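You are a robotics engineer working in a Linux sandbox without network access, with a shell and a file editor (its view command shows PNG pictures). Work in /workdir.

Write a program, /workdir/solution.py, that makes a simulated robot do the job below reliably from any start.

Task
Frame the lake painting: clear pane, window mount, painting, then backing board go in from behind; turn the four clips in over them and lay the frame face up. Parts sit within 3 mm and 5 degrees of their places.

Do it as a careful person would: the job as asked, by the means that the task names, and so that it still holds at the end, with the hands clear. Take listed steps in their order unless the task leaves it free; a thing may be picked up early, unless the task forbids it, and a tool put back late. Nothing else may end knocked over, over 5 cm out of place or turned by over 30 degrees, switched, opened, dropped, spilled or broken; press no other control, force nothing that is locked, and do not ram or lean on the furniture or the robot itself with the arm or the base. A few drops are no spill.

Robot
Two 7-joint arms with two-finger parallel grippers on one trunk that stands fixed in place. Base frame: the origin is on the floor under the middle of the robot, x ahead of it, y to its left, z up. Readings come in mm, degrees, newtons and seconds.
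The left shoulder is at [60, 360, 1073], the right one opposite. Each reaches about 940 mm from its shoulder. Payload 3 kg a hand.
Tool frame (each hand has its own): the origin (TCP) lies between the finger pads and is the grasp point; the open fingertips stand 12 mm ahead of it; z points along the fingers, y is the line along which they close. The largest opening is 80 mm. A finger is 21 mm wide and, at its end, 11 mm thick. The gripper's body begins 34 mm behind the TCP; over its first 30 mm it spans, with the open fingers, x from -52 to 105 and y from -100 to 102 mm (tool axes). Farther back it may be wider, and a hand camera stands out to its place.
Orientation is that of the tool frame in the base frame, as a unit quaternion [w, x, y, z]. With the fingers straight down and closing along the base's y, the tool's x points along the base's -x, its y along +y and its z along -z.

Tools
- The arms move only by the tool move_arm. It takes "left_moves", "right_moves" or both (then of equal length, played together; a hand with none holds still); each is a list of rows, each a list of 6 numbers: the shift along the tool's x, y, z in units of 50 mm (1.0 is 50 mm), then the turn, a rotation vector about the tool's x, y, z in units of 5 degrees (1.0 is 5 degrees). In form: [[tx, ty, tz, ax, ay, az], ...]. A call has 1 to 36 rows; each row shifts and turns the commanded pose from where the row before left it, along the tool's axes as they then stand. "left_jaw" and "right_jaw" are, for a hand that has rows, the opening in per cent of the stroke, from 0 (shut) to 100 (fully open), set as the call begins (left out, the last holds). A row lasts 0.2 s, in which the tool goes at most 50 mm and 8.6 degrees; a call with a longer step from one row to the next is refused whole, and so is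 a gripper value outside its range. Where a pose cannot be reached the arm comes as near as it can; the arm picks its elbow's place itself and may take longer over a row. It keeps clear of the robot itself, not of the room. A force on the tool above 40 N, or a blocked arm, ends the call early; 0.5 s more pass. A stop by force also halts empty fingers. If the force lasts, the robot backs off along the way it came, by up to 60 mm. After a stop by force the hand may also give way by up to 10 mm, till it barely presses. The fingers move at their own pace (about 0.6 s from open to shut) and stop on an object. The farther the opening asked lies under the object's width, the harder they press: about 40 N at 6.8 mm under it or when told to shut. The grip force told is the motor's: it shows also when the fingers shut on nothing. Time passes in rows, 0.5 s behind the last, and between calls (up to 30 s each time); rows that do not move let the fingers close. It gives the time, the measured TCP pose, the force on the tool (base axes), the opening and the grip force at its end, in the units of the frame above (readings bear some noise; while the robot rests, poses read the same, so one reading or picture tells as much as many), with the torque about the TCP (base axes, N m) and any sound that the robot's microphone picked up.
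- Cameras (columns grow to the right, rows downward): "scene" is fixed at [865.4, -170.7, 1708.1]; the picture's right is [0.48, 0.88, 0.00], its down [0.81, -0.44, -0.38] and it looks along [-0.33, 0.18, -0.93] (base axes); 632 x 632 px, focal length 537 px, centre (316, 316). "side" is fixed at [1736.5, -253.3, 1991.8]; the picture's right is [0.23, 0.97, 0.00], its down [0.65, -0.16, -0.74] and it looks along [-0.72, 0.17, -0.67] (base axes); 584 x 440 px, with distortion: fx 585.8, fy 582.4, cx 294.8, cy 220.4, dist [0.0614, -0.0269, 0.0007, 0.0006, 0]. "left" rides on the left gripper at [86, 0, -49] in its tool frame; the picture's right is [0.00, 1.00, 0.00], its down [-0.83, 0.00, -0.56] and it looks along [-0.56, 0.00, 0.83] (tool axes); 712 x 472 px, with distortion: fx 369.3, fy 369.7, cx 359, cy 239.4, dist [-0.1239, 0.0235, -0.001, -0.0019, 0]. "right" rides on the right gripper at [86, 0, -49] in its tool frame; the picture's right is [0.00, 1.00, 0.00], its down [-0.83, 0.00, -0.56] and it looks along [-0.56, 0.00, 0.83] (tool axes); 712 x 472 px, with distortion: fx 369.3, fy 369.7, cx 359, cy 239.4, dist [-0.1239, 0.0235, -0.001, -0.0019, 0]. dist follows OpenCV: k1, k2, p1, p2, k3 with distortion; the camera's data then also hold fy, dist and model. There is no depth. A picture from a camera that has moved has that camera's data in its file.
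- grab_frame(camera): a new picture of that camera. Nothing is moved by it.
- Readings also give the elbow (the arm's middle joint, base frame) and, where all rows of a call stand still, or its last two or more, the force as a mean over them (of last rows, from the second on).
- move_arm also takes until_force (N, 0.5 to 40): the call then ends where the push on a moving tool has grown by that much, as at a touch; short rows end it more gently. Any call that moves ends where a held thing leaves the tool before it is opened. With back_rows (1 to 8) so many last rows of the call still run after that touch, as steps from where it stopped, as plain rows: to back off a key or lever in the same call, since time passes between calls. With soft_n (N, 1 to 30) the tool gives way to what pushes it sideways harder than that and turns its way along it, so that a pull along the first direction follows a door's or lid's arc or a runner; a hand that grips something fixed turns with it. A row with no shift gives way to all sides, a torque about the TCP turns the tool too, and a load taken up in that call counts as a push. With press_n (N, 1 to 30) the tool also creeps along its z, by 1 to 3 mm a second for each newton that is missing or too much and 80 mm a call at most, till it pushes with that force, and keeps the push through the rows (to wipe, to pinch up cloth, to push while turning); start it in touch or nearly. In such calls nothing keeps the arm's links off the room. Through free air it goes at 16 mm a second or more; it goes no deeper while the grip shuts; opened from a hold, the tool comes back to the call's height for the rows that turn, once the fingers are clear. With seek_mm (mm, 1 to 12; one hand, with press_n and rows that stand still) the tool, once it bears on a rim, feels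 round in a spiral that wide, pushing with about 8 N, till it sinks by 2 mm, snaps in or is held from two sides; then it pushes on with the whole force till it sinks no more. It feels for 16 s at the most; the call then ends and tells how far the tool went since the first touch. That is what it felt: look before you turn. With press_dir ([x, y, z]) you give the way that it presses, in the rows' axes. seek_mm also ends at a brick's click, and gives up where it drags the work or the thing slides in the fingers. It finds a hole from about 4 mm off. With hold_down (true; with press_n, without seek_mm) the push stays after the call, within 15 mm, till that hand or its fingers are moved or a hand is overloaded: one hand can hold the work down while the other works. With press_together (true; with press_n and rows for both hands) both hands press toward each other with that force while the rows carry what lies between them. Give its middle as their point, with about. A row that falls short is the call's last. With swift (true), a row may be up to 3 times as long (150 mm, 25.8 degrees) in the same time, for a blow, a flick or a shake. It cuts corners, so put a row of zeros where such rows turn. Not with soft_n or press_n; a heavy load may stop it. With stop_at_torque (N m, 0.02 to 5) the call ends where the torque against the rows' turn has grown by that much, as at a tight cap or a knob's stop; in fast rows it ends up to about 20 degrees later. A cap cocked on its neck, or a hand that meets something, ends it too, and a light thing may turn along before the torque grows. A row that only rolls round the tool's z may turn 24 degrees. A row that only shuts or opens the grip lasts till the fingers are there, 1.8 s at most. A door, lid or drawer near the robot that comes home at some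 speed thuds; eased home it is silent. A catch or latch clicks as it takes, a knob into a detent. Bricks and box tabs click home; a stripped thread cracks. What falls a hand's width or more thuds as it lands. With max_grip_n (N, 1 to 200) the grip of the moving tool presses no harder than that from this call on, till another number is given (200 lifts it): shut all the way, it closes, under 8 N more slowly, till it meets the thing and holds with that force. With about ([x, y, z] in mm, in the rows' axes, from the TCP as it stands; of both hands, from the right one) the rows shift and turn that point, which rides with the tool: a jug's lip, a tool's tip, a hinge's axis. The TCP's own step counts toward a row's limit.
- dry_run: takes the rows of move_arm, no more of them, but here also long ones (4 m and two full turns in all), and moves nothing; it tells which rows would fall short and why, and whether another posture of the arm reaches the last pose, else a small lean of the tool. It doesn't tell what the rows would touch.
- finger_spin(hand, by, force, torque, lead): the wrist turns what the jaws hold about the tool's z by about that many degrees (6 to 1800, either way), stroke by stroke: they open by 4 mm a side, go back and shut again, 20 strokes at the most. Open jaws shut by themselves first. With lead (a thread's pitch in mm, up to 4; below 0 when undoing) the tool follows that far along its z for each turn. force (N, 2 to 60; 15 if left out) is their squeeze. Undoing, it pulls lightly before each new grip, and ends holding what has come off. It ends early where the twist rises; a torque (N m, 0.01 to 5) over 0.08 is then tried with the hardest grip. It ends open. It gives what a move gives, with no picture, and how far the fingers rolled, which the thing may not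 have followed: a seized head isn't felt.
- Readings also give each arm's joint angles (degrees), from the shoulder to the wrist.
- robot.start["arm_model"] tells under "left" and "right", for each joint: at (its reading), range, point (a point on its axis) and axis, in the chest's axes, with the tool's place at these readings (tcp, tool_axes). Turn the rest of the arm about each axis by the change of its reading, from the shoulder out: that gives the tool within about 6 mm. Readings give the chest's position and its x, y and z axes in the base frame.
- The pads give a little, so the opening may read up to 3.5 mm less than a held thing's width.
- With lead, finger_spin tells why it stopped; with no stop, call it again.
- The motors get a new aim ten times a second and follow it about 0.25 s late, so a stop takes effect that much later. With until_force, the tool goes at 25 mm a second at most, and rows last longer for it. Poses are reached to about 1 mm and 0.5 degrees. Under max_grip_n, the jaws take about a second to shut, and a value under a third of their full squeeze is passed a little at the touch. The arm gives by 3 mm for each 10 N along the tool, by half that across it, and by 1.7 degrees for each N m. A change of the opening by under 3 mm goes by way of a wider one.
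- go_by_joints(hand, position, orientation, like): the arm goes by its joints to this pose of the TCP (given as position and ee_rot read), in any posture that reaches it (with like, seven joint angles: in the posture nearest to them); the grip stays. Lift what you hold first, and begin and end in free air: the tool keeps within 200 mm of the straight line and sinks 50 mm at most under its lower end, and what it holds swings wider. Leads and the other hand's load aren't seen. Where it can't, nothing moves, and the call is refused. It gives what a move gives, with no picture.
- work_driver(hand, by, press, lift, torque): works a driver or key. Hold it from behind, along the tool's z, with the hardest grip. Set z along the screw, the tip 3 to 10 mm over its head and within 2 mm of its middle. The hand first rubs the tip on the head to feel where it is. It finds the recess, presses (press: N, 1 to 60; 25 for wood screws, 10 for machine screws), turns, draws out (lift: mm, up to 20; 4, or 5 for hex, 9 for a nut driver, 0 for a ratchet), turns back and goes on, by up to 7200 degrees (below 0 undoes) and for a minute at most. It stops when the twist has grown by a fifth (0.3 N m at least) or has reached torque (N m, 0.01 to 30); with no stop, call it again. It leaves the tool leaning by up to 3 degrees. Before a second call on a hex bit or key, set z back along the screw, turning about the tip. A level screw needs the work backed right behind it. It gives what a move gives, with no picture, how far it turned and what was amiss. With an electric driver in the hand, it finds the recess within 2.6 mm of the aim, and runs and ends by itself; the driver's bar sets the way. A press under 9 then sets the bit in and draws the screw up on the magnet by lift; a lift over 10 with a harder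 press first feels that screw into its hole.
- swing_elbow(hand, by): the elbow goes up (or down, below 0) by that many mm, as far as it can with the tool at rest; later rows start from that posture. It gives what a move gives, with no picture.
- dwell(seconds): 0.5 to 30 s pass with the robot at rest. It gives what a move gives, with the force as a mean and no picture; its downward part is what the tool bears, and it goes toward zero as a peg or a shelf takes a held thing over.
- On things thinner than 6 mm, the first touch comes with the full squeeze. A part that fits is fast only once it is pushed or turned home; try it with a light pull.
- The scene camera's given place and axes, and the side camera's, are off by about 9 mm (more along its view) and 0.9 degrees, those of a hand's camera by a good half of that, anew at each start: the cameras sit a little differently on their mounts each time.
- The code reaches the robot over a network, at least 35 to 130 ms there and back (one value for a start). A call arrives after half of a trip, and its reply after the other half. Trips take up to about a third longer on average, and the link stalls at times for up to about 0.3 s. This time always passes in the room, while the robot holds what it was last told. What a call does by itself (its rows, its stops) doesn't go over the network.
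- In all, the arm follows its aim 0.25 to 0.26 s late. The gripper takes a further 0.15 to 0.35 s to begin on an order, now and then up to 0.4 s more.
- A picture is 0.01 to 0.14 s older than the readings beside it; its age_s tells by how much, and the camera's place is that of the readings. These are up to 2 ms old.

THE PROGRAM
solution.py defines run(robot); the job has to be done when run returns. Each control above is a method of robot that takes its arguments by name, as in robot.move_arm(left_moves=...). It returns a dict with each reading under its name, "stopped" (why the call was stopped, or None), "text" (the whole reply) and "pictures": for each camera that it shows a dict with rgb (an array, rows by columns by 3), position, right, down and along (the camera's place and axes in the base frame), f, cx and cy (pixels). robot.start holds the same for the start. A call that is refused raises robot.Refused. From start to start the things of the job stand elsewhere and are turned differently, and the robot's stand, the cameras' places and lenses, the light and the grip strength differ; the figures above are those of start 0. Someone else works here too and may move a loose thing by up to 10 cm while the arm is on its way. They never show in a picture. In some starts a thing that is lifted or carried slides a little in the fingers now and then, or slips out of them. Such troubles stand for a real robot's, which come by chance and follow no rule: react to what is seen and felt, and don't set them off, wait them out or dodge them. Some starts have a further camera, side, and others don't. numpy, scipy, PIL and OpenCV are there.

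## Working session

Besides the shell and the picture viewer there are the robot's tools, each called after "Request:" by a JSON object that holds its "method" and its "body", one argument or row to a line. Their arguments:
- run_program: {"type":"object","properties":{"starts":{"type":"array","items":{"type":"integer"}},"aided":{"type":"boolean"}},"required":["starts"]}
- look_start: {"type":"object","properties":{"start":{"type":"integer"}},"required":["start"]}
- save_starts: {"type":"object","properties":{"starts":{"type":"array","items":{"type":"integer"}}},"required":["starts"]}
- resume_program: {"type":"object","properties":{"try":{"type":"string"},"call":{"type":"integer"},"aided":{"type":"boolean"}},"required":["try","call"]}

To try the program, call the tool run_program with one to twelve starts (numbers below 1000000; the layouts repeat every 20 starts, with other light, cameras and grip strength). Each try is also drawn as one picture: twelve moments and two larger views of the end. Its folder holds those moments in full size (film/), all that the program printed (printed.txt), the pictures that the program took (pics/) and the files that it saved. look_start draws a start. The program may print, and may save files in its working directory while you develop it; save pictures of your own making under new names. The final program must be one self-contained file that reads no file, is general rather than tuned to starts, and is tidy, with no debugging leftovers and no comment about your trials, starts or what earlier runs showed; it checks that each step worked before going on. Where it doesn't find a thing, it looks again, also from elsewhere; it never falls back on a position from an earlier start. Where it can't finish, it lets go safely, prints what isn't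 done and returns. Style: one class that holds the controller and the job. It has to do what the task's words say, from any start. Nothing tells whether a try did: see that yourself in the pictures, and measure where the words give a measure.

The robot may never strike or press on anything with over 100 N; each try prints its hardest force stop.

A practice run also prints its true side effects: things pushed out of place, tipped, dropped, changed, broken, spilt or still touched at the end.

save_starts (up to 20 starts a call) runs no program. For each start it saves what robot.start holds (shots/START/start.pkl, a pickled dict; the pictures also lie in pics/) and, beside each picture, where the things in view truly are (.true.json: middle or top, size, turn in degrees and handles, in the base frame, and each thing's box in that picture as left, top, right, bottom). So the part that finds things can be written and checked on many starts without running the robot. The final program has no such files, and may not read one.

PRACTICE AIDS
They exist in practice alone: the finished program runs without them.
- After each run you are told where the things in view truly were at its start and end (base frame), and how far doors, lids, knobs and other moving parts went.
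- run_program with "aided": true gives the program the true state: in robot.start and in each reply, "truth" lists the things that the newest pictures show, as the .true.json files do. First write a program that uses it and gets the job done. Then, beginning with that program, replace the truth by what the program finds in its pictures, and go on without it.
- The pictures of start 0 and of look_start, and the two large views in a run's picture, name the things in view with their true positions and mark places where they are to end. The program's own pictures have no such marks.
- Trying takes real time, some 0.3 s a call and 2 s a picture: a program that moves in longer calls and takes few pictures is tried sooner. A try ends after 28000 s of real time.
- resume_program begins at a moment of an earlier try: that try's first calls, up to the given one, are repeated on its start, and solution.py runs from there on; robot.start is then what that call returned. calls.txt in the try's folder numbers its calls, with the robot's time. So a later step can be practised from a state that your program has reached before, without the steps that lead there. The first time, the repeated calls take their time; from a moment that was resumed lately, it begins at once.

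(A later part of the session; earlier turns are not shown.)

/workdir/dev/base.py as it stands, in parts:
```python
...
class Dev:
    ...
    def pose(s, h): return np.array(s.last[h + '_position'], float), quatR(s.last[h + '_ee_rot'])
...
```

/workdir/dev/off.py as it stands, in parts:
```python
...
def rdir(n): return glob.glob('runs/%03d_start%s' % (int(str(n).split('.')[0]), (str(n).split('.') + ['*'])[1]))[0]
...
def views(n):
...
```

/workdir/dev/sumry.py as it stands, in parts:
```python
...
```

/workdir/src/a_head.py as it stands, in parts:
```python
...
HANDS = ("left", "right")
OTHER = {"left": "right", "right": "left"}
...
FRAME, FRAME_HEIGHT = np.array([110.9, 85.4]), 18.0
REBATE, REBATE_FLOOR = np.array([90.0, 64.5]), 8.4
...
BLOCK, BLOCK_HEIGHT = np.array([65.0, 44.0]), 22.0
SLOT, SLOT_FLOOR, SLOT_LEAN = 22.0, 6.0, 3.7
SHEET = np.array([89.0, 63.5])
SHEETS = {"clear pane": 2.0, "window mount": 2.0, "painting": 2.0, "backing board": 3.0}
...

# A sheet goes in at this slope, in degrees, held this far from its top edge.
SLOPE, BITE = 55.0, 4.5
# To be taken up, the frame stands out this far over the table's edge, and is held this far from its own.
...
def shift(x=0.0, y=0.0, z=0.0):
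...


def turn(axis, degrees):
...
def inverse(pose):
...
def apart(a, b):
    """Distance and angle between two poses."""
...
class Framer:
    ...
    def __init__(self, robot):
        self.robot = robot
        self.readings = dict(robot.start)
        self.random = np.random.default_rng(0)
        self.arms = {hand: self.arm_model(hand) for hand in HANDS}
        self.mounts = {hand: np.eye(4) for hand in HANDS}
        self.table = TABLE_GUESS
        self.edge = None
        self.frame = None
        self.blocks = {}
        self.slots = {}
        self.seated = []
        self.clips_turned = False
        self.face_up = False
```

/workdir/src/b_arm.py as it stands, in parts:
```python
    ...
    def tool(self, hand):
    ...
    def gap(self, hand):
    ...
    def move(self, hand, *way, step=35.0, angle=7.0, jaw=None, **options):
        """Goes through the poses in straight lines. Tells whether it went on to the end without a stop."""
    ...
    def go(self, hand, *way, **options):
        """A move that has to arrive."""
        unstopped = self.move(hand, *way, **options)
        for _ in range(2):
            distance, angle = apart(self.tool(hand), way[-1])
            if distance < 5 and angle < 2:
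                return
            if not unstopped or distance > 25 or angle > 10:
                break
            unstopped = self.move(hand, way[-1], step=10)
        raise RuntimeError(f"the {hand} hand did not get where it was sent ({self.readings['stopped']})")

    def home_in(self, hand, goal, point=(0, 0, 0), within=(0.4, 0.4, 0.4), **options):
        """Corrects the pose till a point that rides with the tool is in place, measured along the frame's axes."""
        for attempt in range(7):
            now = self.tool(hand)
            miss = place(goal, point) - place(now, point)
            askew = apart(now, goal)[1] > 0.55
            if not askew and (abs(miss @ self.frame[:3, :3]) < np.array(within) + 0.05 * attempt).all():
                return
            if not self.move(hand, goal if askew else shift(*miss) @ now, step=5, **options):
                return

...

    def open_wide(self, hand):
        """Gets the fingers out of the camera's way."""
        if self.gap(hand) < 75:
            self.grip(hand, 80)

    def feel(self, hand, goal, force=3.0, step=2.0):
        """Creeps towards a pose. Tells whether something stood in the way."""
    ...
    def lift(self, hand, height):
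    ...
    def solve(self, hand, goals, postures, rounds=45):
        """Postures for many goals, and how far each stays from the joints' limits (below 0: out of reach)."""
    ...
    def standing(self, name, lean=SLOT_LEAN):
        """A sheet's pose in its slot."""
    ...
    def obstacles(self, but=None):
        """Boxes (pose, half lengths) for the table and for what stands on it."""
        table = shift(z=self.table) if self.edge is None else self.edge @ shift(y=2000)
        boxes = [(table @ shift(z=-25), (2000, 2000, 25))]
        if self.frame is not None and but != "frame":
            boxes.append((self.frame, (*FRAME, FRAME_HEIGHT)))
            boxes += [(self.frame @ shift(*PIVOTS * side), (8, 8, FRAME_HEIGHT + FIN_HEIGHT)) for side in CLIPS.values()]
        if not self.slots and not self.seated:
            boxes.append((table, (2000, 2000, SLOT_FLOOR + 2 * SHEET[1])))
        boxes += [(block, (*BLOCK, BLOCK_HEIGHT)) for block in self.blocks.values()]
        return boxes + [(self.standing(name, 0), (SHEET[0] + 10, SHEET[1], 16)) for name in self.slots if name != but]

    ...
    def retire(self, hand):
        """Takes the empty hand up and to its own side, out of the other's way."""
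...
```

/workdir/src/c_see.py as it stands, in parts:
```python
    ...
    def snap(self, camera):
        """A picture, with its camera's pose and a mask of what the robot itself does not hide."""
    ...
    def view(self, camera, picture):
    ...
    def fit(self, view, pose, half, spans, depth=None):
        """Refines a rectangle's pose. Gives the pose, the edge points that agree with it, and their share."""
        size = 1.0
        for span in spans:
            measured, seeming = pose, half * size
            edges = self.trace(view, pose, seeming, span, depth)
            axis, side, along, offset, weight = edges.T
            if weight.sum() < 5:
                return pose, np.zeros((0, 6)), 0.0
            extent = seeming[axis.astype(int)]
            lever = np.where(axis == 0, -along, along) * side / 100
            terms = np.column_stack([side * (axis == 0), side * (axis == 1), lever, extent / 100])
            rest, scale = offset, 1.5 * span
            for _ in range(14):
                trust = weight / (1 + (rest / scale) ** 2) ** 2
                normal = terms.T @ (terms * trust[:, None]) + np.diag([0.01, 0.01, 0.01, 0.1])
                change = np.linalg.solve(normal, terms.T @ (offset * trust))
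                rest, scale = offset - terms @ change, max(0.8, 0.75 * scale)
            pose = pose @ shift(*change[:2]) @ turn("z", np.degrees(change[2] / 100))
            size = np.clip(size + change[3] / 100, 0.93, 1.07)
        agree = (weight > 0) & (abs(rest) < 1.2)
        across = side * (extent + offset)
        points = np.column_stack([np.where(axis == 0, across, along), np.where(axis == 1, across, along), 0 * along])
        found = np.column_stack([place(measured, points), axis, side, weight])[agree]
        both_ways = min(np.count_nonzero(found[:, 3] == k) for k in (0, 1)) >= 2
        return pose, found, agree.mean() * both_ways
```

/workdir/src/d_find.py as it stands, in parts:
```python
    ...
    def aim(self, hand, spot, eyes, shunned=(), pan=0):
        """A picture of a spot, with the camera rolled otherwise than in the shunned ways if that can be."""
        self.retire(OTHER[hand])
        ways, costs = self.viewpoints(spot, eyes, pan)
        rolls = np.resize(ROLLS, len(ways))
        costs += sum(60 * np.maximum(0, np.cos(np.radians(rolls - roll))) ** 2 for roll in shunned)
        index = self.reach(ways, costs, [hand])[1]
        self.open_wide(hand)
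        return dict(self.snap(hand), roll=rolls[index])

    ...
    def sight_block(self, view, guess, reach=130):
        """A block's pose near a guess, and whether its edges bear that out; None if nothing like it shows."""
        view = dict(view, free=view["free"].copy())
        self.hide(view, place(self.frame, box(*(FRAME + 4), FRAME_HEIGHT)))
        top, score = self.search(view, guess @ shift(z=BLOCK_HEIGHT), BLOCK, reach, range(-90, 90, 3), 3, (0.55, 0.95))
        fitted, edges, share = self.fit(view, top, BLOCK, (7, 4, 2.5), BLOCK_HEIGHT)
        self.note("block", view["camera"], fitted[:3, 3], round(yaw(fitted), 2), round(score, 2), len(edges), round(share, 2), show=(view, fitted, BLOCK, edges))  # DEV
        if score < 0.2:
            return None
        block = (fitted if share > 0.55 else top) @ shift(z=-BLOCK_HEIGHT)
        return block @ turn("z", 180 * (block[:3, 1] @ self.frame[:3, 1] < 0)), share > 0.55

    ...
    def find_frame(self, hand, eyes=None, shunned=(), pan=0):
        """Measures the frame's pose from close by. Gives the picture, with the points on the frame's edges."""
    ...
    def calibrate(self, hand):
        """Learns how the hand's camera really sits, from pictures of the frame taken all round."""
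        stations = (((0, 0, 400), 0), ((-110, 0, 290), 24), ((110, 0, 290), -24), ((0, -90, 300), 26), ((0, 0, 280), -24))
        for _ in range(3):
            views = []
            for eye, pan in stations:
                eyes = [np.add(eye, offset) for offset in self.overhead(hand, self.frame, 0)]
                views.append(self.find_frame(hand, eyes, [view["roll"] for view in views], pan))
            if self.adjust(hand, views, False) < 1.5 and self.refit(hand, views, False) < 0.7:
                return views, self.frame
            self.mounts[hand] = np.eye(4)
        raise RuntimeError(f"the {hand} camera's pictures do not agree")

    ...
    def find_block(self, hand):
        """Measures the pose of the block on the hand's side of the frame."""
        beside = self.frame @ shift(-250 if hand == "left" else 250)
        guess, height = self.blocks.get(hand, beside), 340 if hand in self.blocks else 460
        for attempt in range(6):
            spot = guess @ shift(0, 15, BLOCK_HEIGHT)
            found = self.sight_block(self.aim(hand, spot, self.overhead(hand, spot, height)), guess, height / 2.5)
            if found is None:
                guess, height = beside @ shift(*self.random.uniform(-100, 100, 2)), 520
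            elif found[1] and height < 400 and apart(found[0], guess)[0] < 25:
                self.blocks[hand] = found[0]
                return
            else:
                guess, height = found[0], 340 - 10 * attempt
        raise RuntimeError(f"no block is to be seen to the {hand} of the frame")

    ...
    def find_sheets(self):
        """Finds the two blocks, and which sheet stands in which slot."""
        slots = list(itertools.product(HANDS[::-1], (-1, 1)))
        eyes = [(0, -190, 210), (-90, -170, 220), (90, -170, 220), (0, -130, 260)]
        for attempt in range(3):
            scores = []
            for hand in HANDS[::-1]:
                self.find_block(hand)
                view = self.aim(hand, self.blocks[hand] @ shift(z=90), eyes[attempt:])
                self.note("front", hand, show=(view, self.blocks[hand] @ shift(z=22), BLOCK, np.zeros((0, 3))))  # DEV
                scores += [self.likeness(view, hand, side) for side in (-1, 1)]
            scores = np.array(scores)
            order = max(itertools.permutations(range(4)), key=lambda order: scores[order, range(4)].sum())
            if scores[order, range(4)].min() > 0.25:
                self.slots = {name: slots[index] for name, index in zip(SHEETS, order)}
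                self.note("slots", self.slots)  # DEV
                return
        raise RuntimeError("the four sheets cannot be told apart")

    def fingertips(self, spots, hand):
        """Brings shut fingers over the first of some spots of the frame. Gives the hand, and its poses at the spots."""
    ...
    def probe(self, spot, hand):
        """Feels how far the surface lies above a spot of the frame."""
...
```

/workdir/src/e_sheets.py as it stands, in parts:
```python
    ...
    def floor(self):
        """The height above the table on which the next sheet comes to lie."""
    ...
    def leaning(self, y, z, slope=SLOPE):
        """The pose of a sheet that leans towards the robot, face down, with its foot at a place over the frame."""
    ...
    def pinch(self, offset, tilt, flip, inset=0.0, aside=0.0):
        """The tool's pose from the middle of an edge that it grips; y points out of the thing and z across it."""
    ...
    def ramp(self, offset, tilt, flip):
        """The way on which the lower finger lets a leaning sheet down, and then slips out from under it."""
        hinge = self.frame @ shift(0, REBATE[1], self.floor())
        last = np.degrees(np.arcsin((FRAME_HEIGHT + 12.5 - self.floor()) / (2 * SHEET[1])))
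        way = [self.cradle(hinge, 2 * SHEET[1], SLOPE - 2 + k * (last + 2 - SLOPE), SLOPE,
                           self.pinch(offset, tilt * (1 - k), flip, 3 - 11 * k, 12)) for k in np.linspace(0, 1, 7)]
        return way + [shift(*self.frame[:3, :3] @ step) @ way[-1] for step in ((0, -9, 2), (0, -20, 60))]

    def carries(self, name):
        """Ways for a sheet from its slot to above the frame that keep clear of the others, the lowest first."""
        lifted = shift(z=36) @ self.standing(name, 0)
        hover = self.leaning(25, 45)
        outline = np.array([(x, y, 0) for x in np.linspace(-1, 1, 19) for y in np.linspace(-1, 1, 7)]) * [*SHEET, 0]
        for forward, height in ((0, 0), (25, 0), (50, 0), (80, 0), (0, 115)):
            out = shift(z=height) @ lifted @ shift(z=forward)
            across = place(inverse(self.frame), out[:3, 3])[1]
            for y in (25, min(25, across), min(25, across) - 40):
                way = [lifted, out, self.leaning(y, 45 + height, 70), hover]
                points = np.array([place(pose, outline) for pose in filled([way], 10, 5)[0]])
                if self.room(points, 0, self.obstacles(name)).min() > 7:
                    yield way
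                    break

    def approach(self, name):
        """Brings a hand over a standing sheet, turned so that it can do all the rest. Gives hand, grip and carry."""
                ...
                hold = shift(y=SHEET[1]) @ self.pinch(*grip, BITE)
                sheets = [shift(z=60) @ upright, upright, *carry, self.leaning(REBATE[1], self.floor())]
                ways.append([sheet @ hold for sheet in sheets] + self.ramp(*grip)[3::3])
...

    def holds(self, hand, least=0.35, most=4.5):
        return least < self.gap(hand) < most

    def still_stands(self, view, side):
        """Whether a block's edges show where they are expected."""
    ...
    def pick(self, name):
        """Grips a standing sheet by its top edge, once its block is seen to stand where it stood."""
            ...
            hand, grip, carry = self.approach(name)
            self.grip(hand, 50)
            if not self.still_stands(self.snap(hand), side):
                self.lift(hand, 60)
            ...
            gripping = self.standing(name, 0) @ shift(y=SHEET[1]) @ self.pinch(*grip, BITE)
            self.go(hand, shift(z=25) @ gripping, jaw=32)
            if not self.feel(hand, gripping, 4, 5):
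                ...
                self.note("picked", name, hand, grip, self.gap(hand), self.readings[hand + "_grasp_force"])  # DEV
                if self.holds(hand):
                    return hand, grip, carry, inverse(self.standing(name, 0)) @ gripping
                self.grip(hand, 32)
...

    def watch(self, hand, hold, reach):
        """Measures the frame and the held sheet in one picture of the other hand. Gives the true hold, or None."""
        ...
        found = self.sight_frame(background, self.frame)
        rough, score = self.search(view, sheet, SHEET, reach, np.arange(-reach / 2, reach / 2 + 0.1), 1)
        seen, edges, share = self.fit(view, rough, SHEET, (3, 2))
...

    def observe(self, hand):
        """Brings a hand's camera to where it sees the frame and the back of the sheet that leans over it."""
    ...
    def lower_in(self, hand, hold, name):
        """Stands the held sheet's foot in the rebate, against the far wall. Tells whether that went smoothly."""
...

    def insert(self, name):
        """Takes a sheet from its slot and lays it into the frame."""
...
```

View /workdir/tmp/v.png

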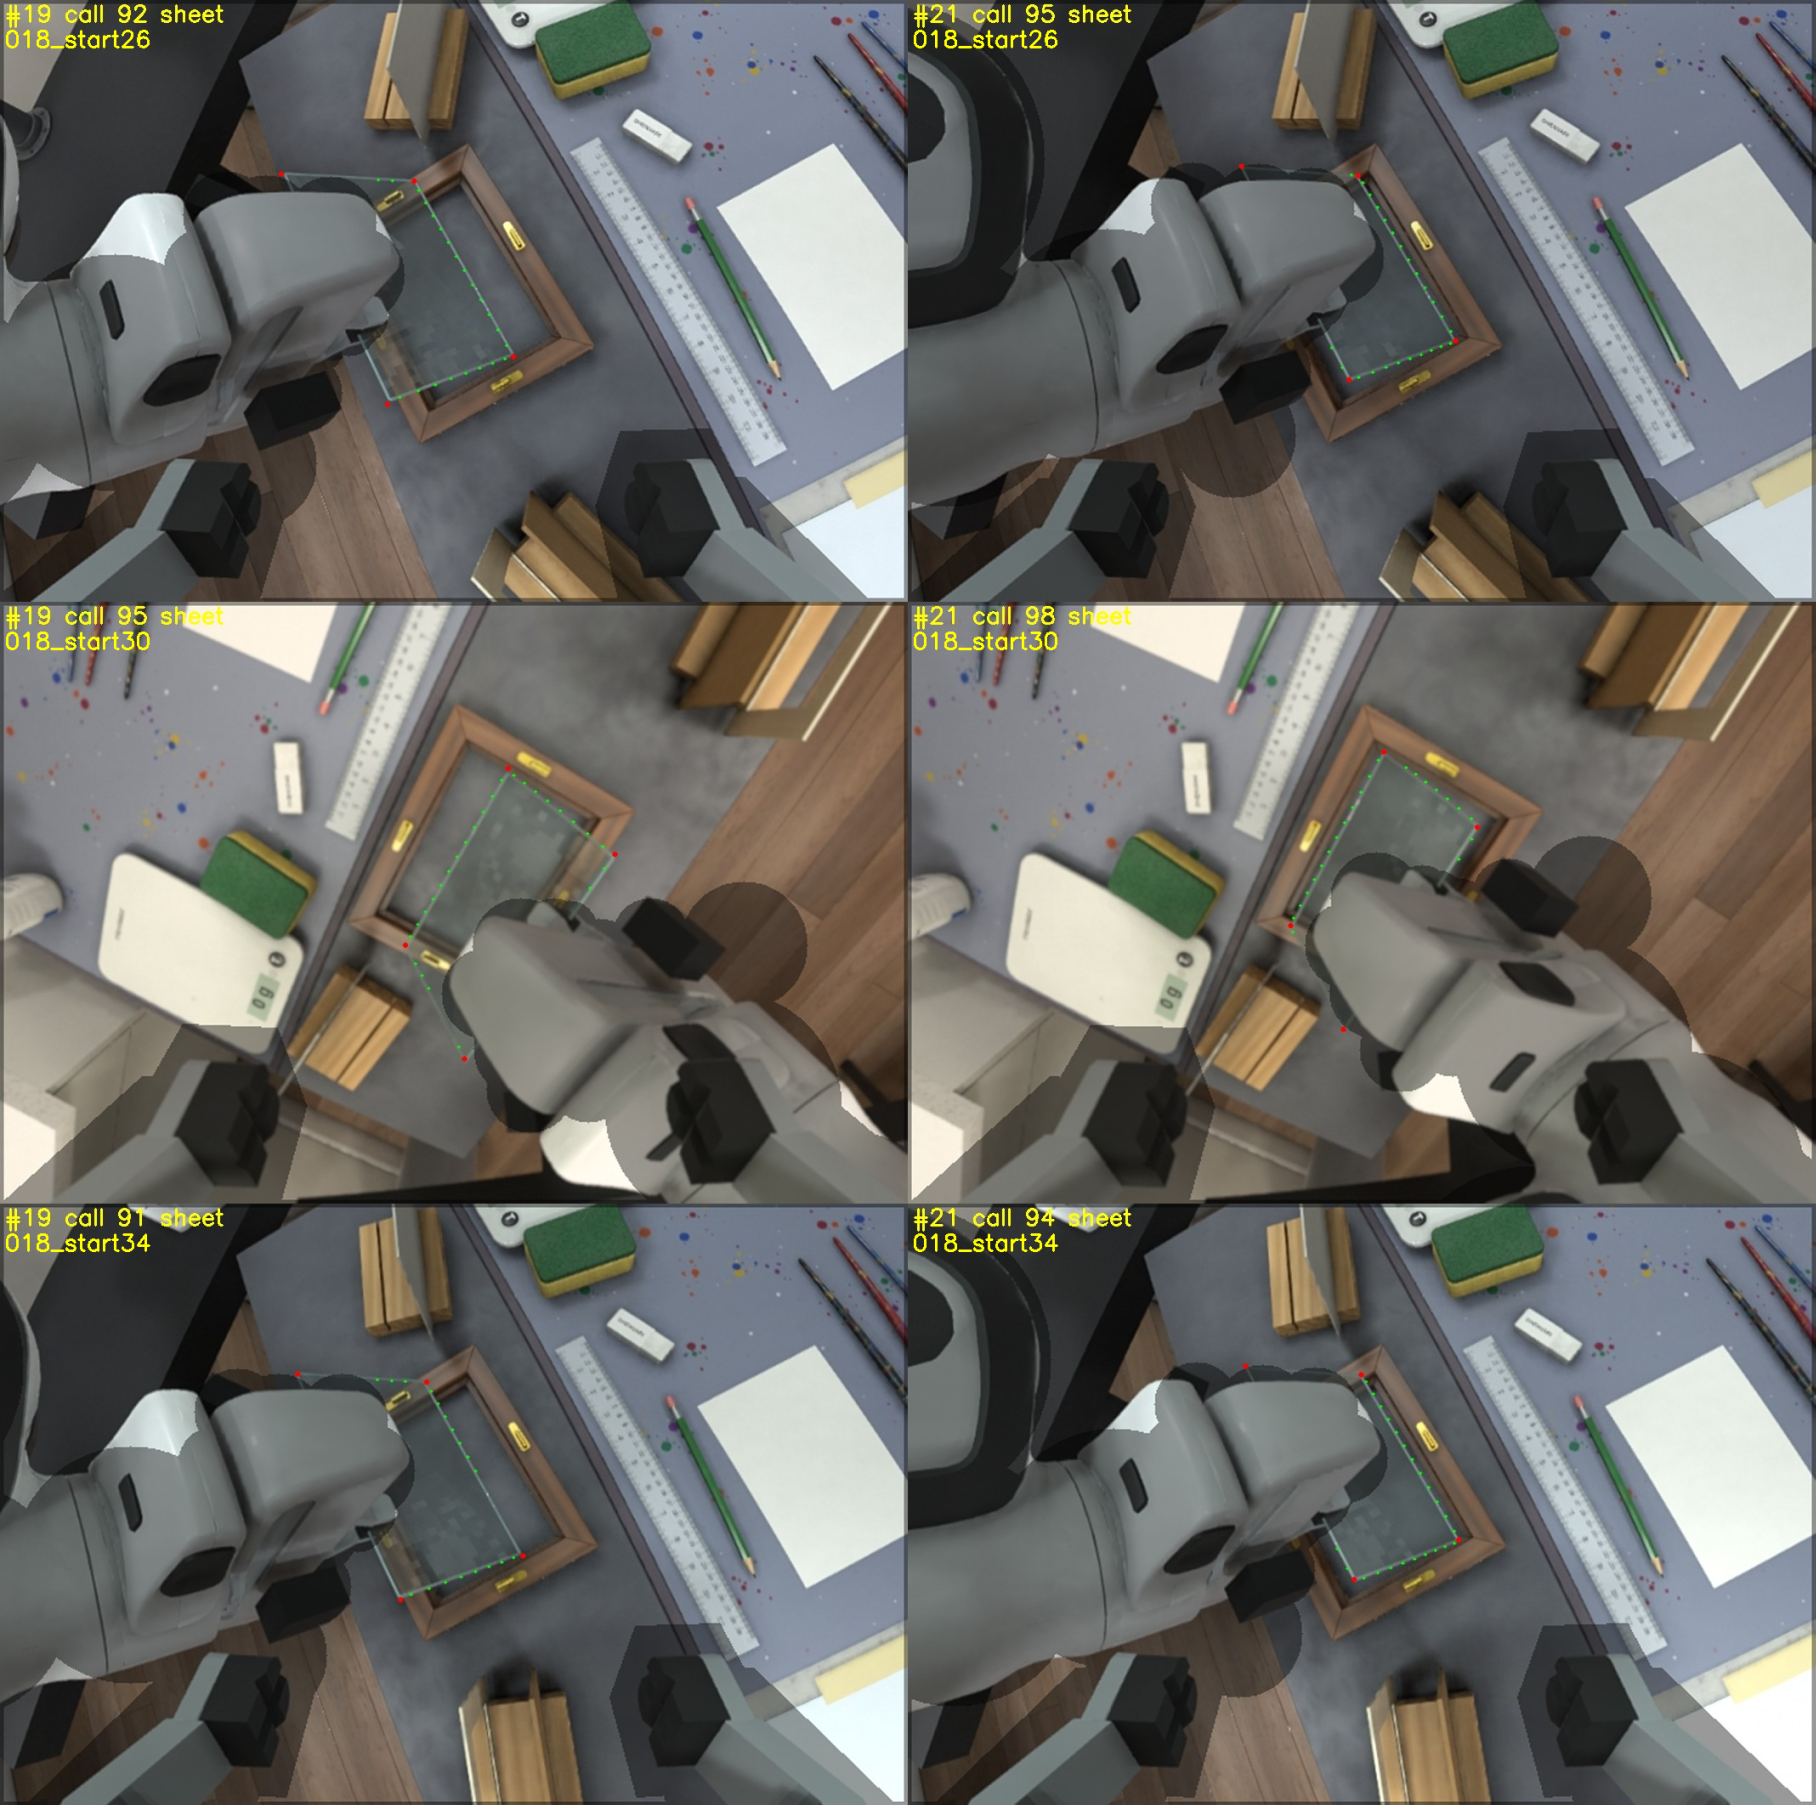

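```bash
cd /workdir && python3 - <<'E'
def sub(p, *pairs):
    s=open(p).read()
    for a,b in pairs:
        assert s.count(a)==1,(p,a,s.count(a))
        s=s.replace(a,b)
    open(p,'w').write(s)
sub('src/a_head.py',('SLOPE, BITE = 55.0, 4.5','SLOPE, BITE = 55.0, 11.0'),
 ('self.mounts = {hand: np.eye(4) for hand in HANDS}','self.mounts = {}'))
sub('src/b_arm.py',('''            if not unstopped or distance > 25 or angle > 10:
''','''            pressed = np.linalg.norm(self.readings[hand + "_contact_force"]) > 8
            if not unstopped or pressed or distance > 25 or angle > 10:
'''),
('''    def home_in(''','''    def holds(self, hand, least=0.3, most=FRAME_HEIGHT + 12):
        return least < self.gap(hand) < most

    def carry(self, hand, *way, **options):
        """A move with a thing in the hand. Tells whether the thing is still there at the end."""
        try:
            self.go(hand, *way, **options)
        except RuntimeError:
            if self.holds(hand):
                raise
        return self.holds(hand)

    def home_in('''),
('''    def open_wide(self, hand):
        """Gets the fingers out of the camera's way."""
        if self.gap(hand) < 75:
            self.grip(hand, 80)
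''','''    def open(self, hand, gap=80):
        for _ in range(2):
            if abs(self.gap(hand) - gap) > 3:
                self.grip(hand, gap, max_grip_n=200)
'''))
sub('src/c_see.py',('''        size = 1.0
        for span''','''        size, firmness = 1.0, 6.0 if view["camera"] in self.mounts else 0.02
        for span'''),
('''np.diag([0.01, 0.01, 0.01, 0.1])
                change = np.linalg.solve(normal, terms.T @ (offset * trust))''','''np.diag([0.01, 0.01, 0.01, firmness])
                change = np.linalg.solve(normal, terms.T @ (offset * trust) + [0, 0, 0, 100 * (1 - size) * firmness])'''),
('''        """Refines a rectangle's pose. Gives the pose, the edge points that agree with it, and their share."""''',
'''        """Refines a rectangle's pose. Gives the pose, the edge points that agree with it, and their share.

        Its size may seem a little off, and more so to a camera that is not calibrated.
        """'''))
sub('src/d_find.py',('self.open_wide(hand)','self.open(hand)'),
('            self.mounts[hand] = np.eye(4)\n','            del self.mounts[hand]\n'),
('''        fitted, edges, share = self.fit(view, top, BLOCK, (7, 4, 2.5), BLOCK_HEIGHT)
''','''        fits = [self.fit(view, top @ shift(y=y), BLOCK, (7, 4, 2.5), BLOCK_HEIGHT) for y in (0, -SLOT, SLOT)]
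        fitted, edges, share = max(fits, key=lambda fit: fit[2])
'''),
('''block[:3, 1] @ self.frame[:3, 1] < 0)), share > 0.55''','''block[:3, 1] @ self.frame[:3, 1] < 0)), share > 0.78'''),
('''                guess, height = found[0], 340 - 10 * attempt
''','''                guess, height = found[0] @ shift(y=self.random.uniform(-6, 6) * attempt), 340
'''),
('''apart(found[0], guess)[0] < 25:''','''apart(found[0], guess)[0] < 40:'''))
p='src/e_sheets.py'; s=open(p).read()
sub(p,('self.open_wide(hand)','self.open(hand)'),
('''    def holds(self, hand, least=0.35, most=4.5):
        return least < self.gap(hand) < most

''',''),
('''shift(z=36) @ self.standing(name, 0)
        hover = self.leaning(25, 45)''','''shift(z=78) @ self.standing(name, 0)
        hover = self.leaning(*HOVER)'''),
('(80, 0), (0, 115)):','(80, 0), (0, 80)):'),
('self.leaning(y, 45 + height, 70)','self.leaning(y, 80 + height, 70)'),
('''            self.grip(hand, 50)
            if not self.still''','''            self.open(hand, 50)
            if not self.still'''),
('self.go(hand, shift(z=25) @ gripping, jaw=32)','self.go(hand, shift(z=BITE + 25) @ gripping, jaw=32)'),
('''                if self.holds(hand):
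                    return hand, grip, carry''','''                if self.holds(hand, most=4.5):
                    return hand, grip, carry'''),
('sheets = [shift(z=60) @ upright,','sheets = [shift(z=66) @ upright,'),
('np.arange(-reach / 2, reach / 2 + 0.1), 1)','np.arange(-reach, reach + 0.1), 1)'),
('flip, 3 - 11 * k, 12))','flip, 4 - 12 * k, 12))'),
)
s=open(p).read(); a=s.index('    def insert(')
s=s[:a]+'''    def set_foot(self, hand, hold, name):
        """Aims the held sheet by the other hand's pictures and stands it in the rebate. Tells whether it is still held."""
        self.observe(OTHER[hand])
        for _ in range(5):
            seen = self.watch(hand, hold, 30)
            if seen is not None:
                hold = seen
                if not self.carry(hand, self.leaning(REBATE[1] - 11, FRAME_HEIGHT + 7) @ hold, step=10):
                    return False
                seen = self.watch(hand, hold, 8)
                if seen is not None and self.lower_in(hand, seen, name):
                    return True
            if not self.carry(hand, self.leaning(*HOVER + self.random.uniform(-8, 8, 2)) @ hold, step=10):
                return False
        raise RuntimeError(f"the {name} does not go into the rebate")

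    def let_down(self, hand, grip):
        ramp = self.ramp(*grip)
        self.grip(hand, 8)
        self.move(hand, ramp[0], jaw=24)
        self.move(hand, *ramp[1:-2], step=6)
        self.move(hand, ramp[-2], step=1.5)
        self.move(hand, ramp[-1])

    def nudge(self, hand, x, y, top):
        """Draws the top sheet along by the fingertips."""
        hand, (start, end) = self.fingertips([(0, -50, top), (x, y - 50, top)], hand)
        self.feel(hand, start, 3.5, 2.5)
        touching = self.tool(hand)
        self.move(hand, end @ inverse(start) @ touching, step=1.5, press_n=4, press_dir=(-touching[2, :3]).tolist())
        self.lift(hand, 60)

    def seat(self, hand, name):
        """Feels whether a sheet lies flat in the rebate, and draws it off the rim if it does not."""
        top, depth = self.floor() + SHEETS[name], FRAME_HEIGHT - self.floor()
        self.retire(OTHER[hand])
        for attempt in range(8):
            left, right = (self.probe((x, -42, top), hand) for x in (-68, 68))
            if max(abs(left), abs(right)) < 1.2:
                return True
            believed = self.frame
            self.find_frame(hand)
            if attempt and max(left, right) < 1.2:
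                break
            if apart(believed, self.frame)[0] < 6 and max(left, right) >= 1.2:
                sideways = 6 * np.sign(left - right) * (abs(left - right) > 0.3 * depth)
                onwards = 8 if min(left, right) > 0.45 * depth else 0 if sideways else -5
                self.note("nudge", sideways, onwards)  # DEV
                self.nudge(hand, sideways, onwards, top)
                self.find_frame(hand)
        return False

    def insert(self, name):
        """Takes a sheet from its slot and lays it into the frame. One that drops back into the slot is taken anew."""
        for _ in range(4):
            hand, grip, carry, hold = self.pick(name)
            if self.carry(hand, carry[0] @ hold, step=12):
                self.note("lifted", self.gap(hand))  # DEV
                break
            self.open(hand, 50)
            self.note("slipped", show=(self.snap(hand), self.standing(name), SHEET, np.zeros((0, 3))))  # DEV
            self.find_block(self.slots[name][0])
        if (self.carry(hand, *(sheet @ hold for sheet in carry[1:]), step=25, angle=5)
                and self.set_foot(hand, hold, name)):
            self.let_down(hand, grip)
        else:
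            self.note("slipped late"); self.snap(hand); self.snap(OTHER[hand])  # DEV
            self.open(hand, 24)
            self.lift(hand, 60)
        del self.slots[name]
        if not self.seat(hand, name):
            raise RuntimeError(f"the {name} does not lie in the rebate")
        self.seated.append(name)
'''
open(p,'w').write(s)
sub('src/a_head.py',('''# A sheet goes in at this slope, in degrees, held this far from its top edge.
SLOPE, BITE = 55.0, 11.0''','''# A sheet goes in at this slope, in degrees, held this far from its top edge. Before, its foot hovers here (y, z).
SLOPE, BITE, HOVER = 55.0, 11.0, np.array([25.0, 62.0])'''))
sub('src/b_arm.py',('''        if not self.slots and not self.seated:
''','''        if len(self.blocks) < 2 or not self.sorted:
'''))
sub('src/a_head.py',('        self.slots = {}\n','        self.slots = {}\n        self.sorted = False\n'))
sub('src/b_arm.py',('if len(self.blocks) < 2 or not self.sorted:','if not self.sorted:'))
sub('src/d_find.py',('''                self.note("slots"''','''                self.sorted = True
                self.note("slots"'''))
E
cat > tmp/t7.py <<'E'
exec(open('dev/off.py').read())
import re
def setup(n):
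    F,V=views(n); N=open(rdir(n)+'/notes.txt').read()
    for h in HANDS:
        l=[x for x in N.splitlines() if 'adjust '+h in x][-1]
        v=[float(x) for x in re.findall(r'-?\d+\.?\d*(?:e-?\d+)?',l.split(h)[1])]
        F.mounts[h]=shift(*v[:3])@turn('xyz',v[3:6]); F.frame=shift(*v[11:14])@turn('z',v[14])
    return F,{v['call']:v for v in V}
if __name__=='__main__':
  F,V=setup('18.25')
  for c in (50,53,61,64,81):
    g=(shift(710,-190,760)@turn('z',-47) if c<60 else shift(352,187,760)@turn('z',-79)); F.sight_block(V[c],g)
  for n,cs in (('18.26',(92,95)),('18.30',(95,98)),('18.34',(91,94)),('17.36',(93,96))):
    F,V=setup(n); hold=shift(y=SHEET[1])@F.pinch(34,0,180,4.5); print(n,F.frame[:3,3])
    for c in cs:
        F.readings=V[c]['readings']; F.snap=lambda h:V[c]; t=time.time(); hold=F.watch('left',hold,30 if c==cs[0] else 8); print(time.time()-t)
E
python3 tmp/t7.py
```

```text
block right [ 710.17 -190.92  782.  ] -46.72 0.5 30 1.0
block right [ 710.07 -190.91  782.  ] -46.67 0.72 30 1.0
block left [328.24 182.21 782.  ] -79.34 0.33 30 1.0
block left [328.77 182.51 782.  ] -79.24 0.29 30 1.0
block left [328.53 182.54 782.  ] -79.27 0.44 30 1.0
18.26 [567.54 -25.92 759.91]
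frame right [567.23 -25.83 777.91] -40.81 33 1.0
sheet [-0.74 -0.59] 0.4274996769366895 0.7522901892662048 25 0.8928571428571429
0.4464688301086426
frame right [567.2  -25.84 777.91] -40.8 31 1.0
sheet [ 0.22 -0.75] 0.0770620834433815 0.6861582919955254 22 1.0
0.16843938827514648
18.30 [681.43  -7.75 759.8 ]
frame right [681.69  -7.61 777.8 ] -46.68 31 1.0
sheet [24.64  0.81] -2.0218119694983328 0.6008889377117157 16 0.5714285714285714
0.44553470611572266
frame right [681.5   -7.36 777.8 ] -46.66 23 0.96
sheet [-0.5  -2.79] 2.487248240664942 0.5631829872727394 17 0.6538461538461539
0.17298293113708496
18.34 [590.7   44.52 760.  ]
frame right [590.36  44.35 778.  ] -40.1 32 1.0
sheet [ 1.32 -1.44] 0.5340724057539769 0.7356431484222412 21 0.7241379310344828
0.4328272342681885
frame right [590.24  44.37 778.  ] -40.09 32 1.0
sheet [ 0.38 -1.07] -0.23605107289499977 0.6742440313100815 21 0.84
0.1791238784790039
17.36 [518.01  58.12 760.11]
frame right [514.24  58.15 778.11] -88.59 20 0.87
sheet [0.09 0.72] 0.13527031300843492 0.8585443794727325 35 0.9459459459459459
0.44260191917419434
frame right [514.09  58.02 778.11] -88.51 21 0.95
sheet [-0.17 -0.09] -0.04956868599174521 0.862049326300621 35 0.8974358974358975
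0.1771678924560547
```

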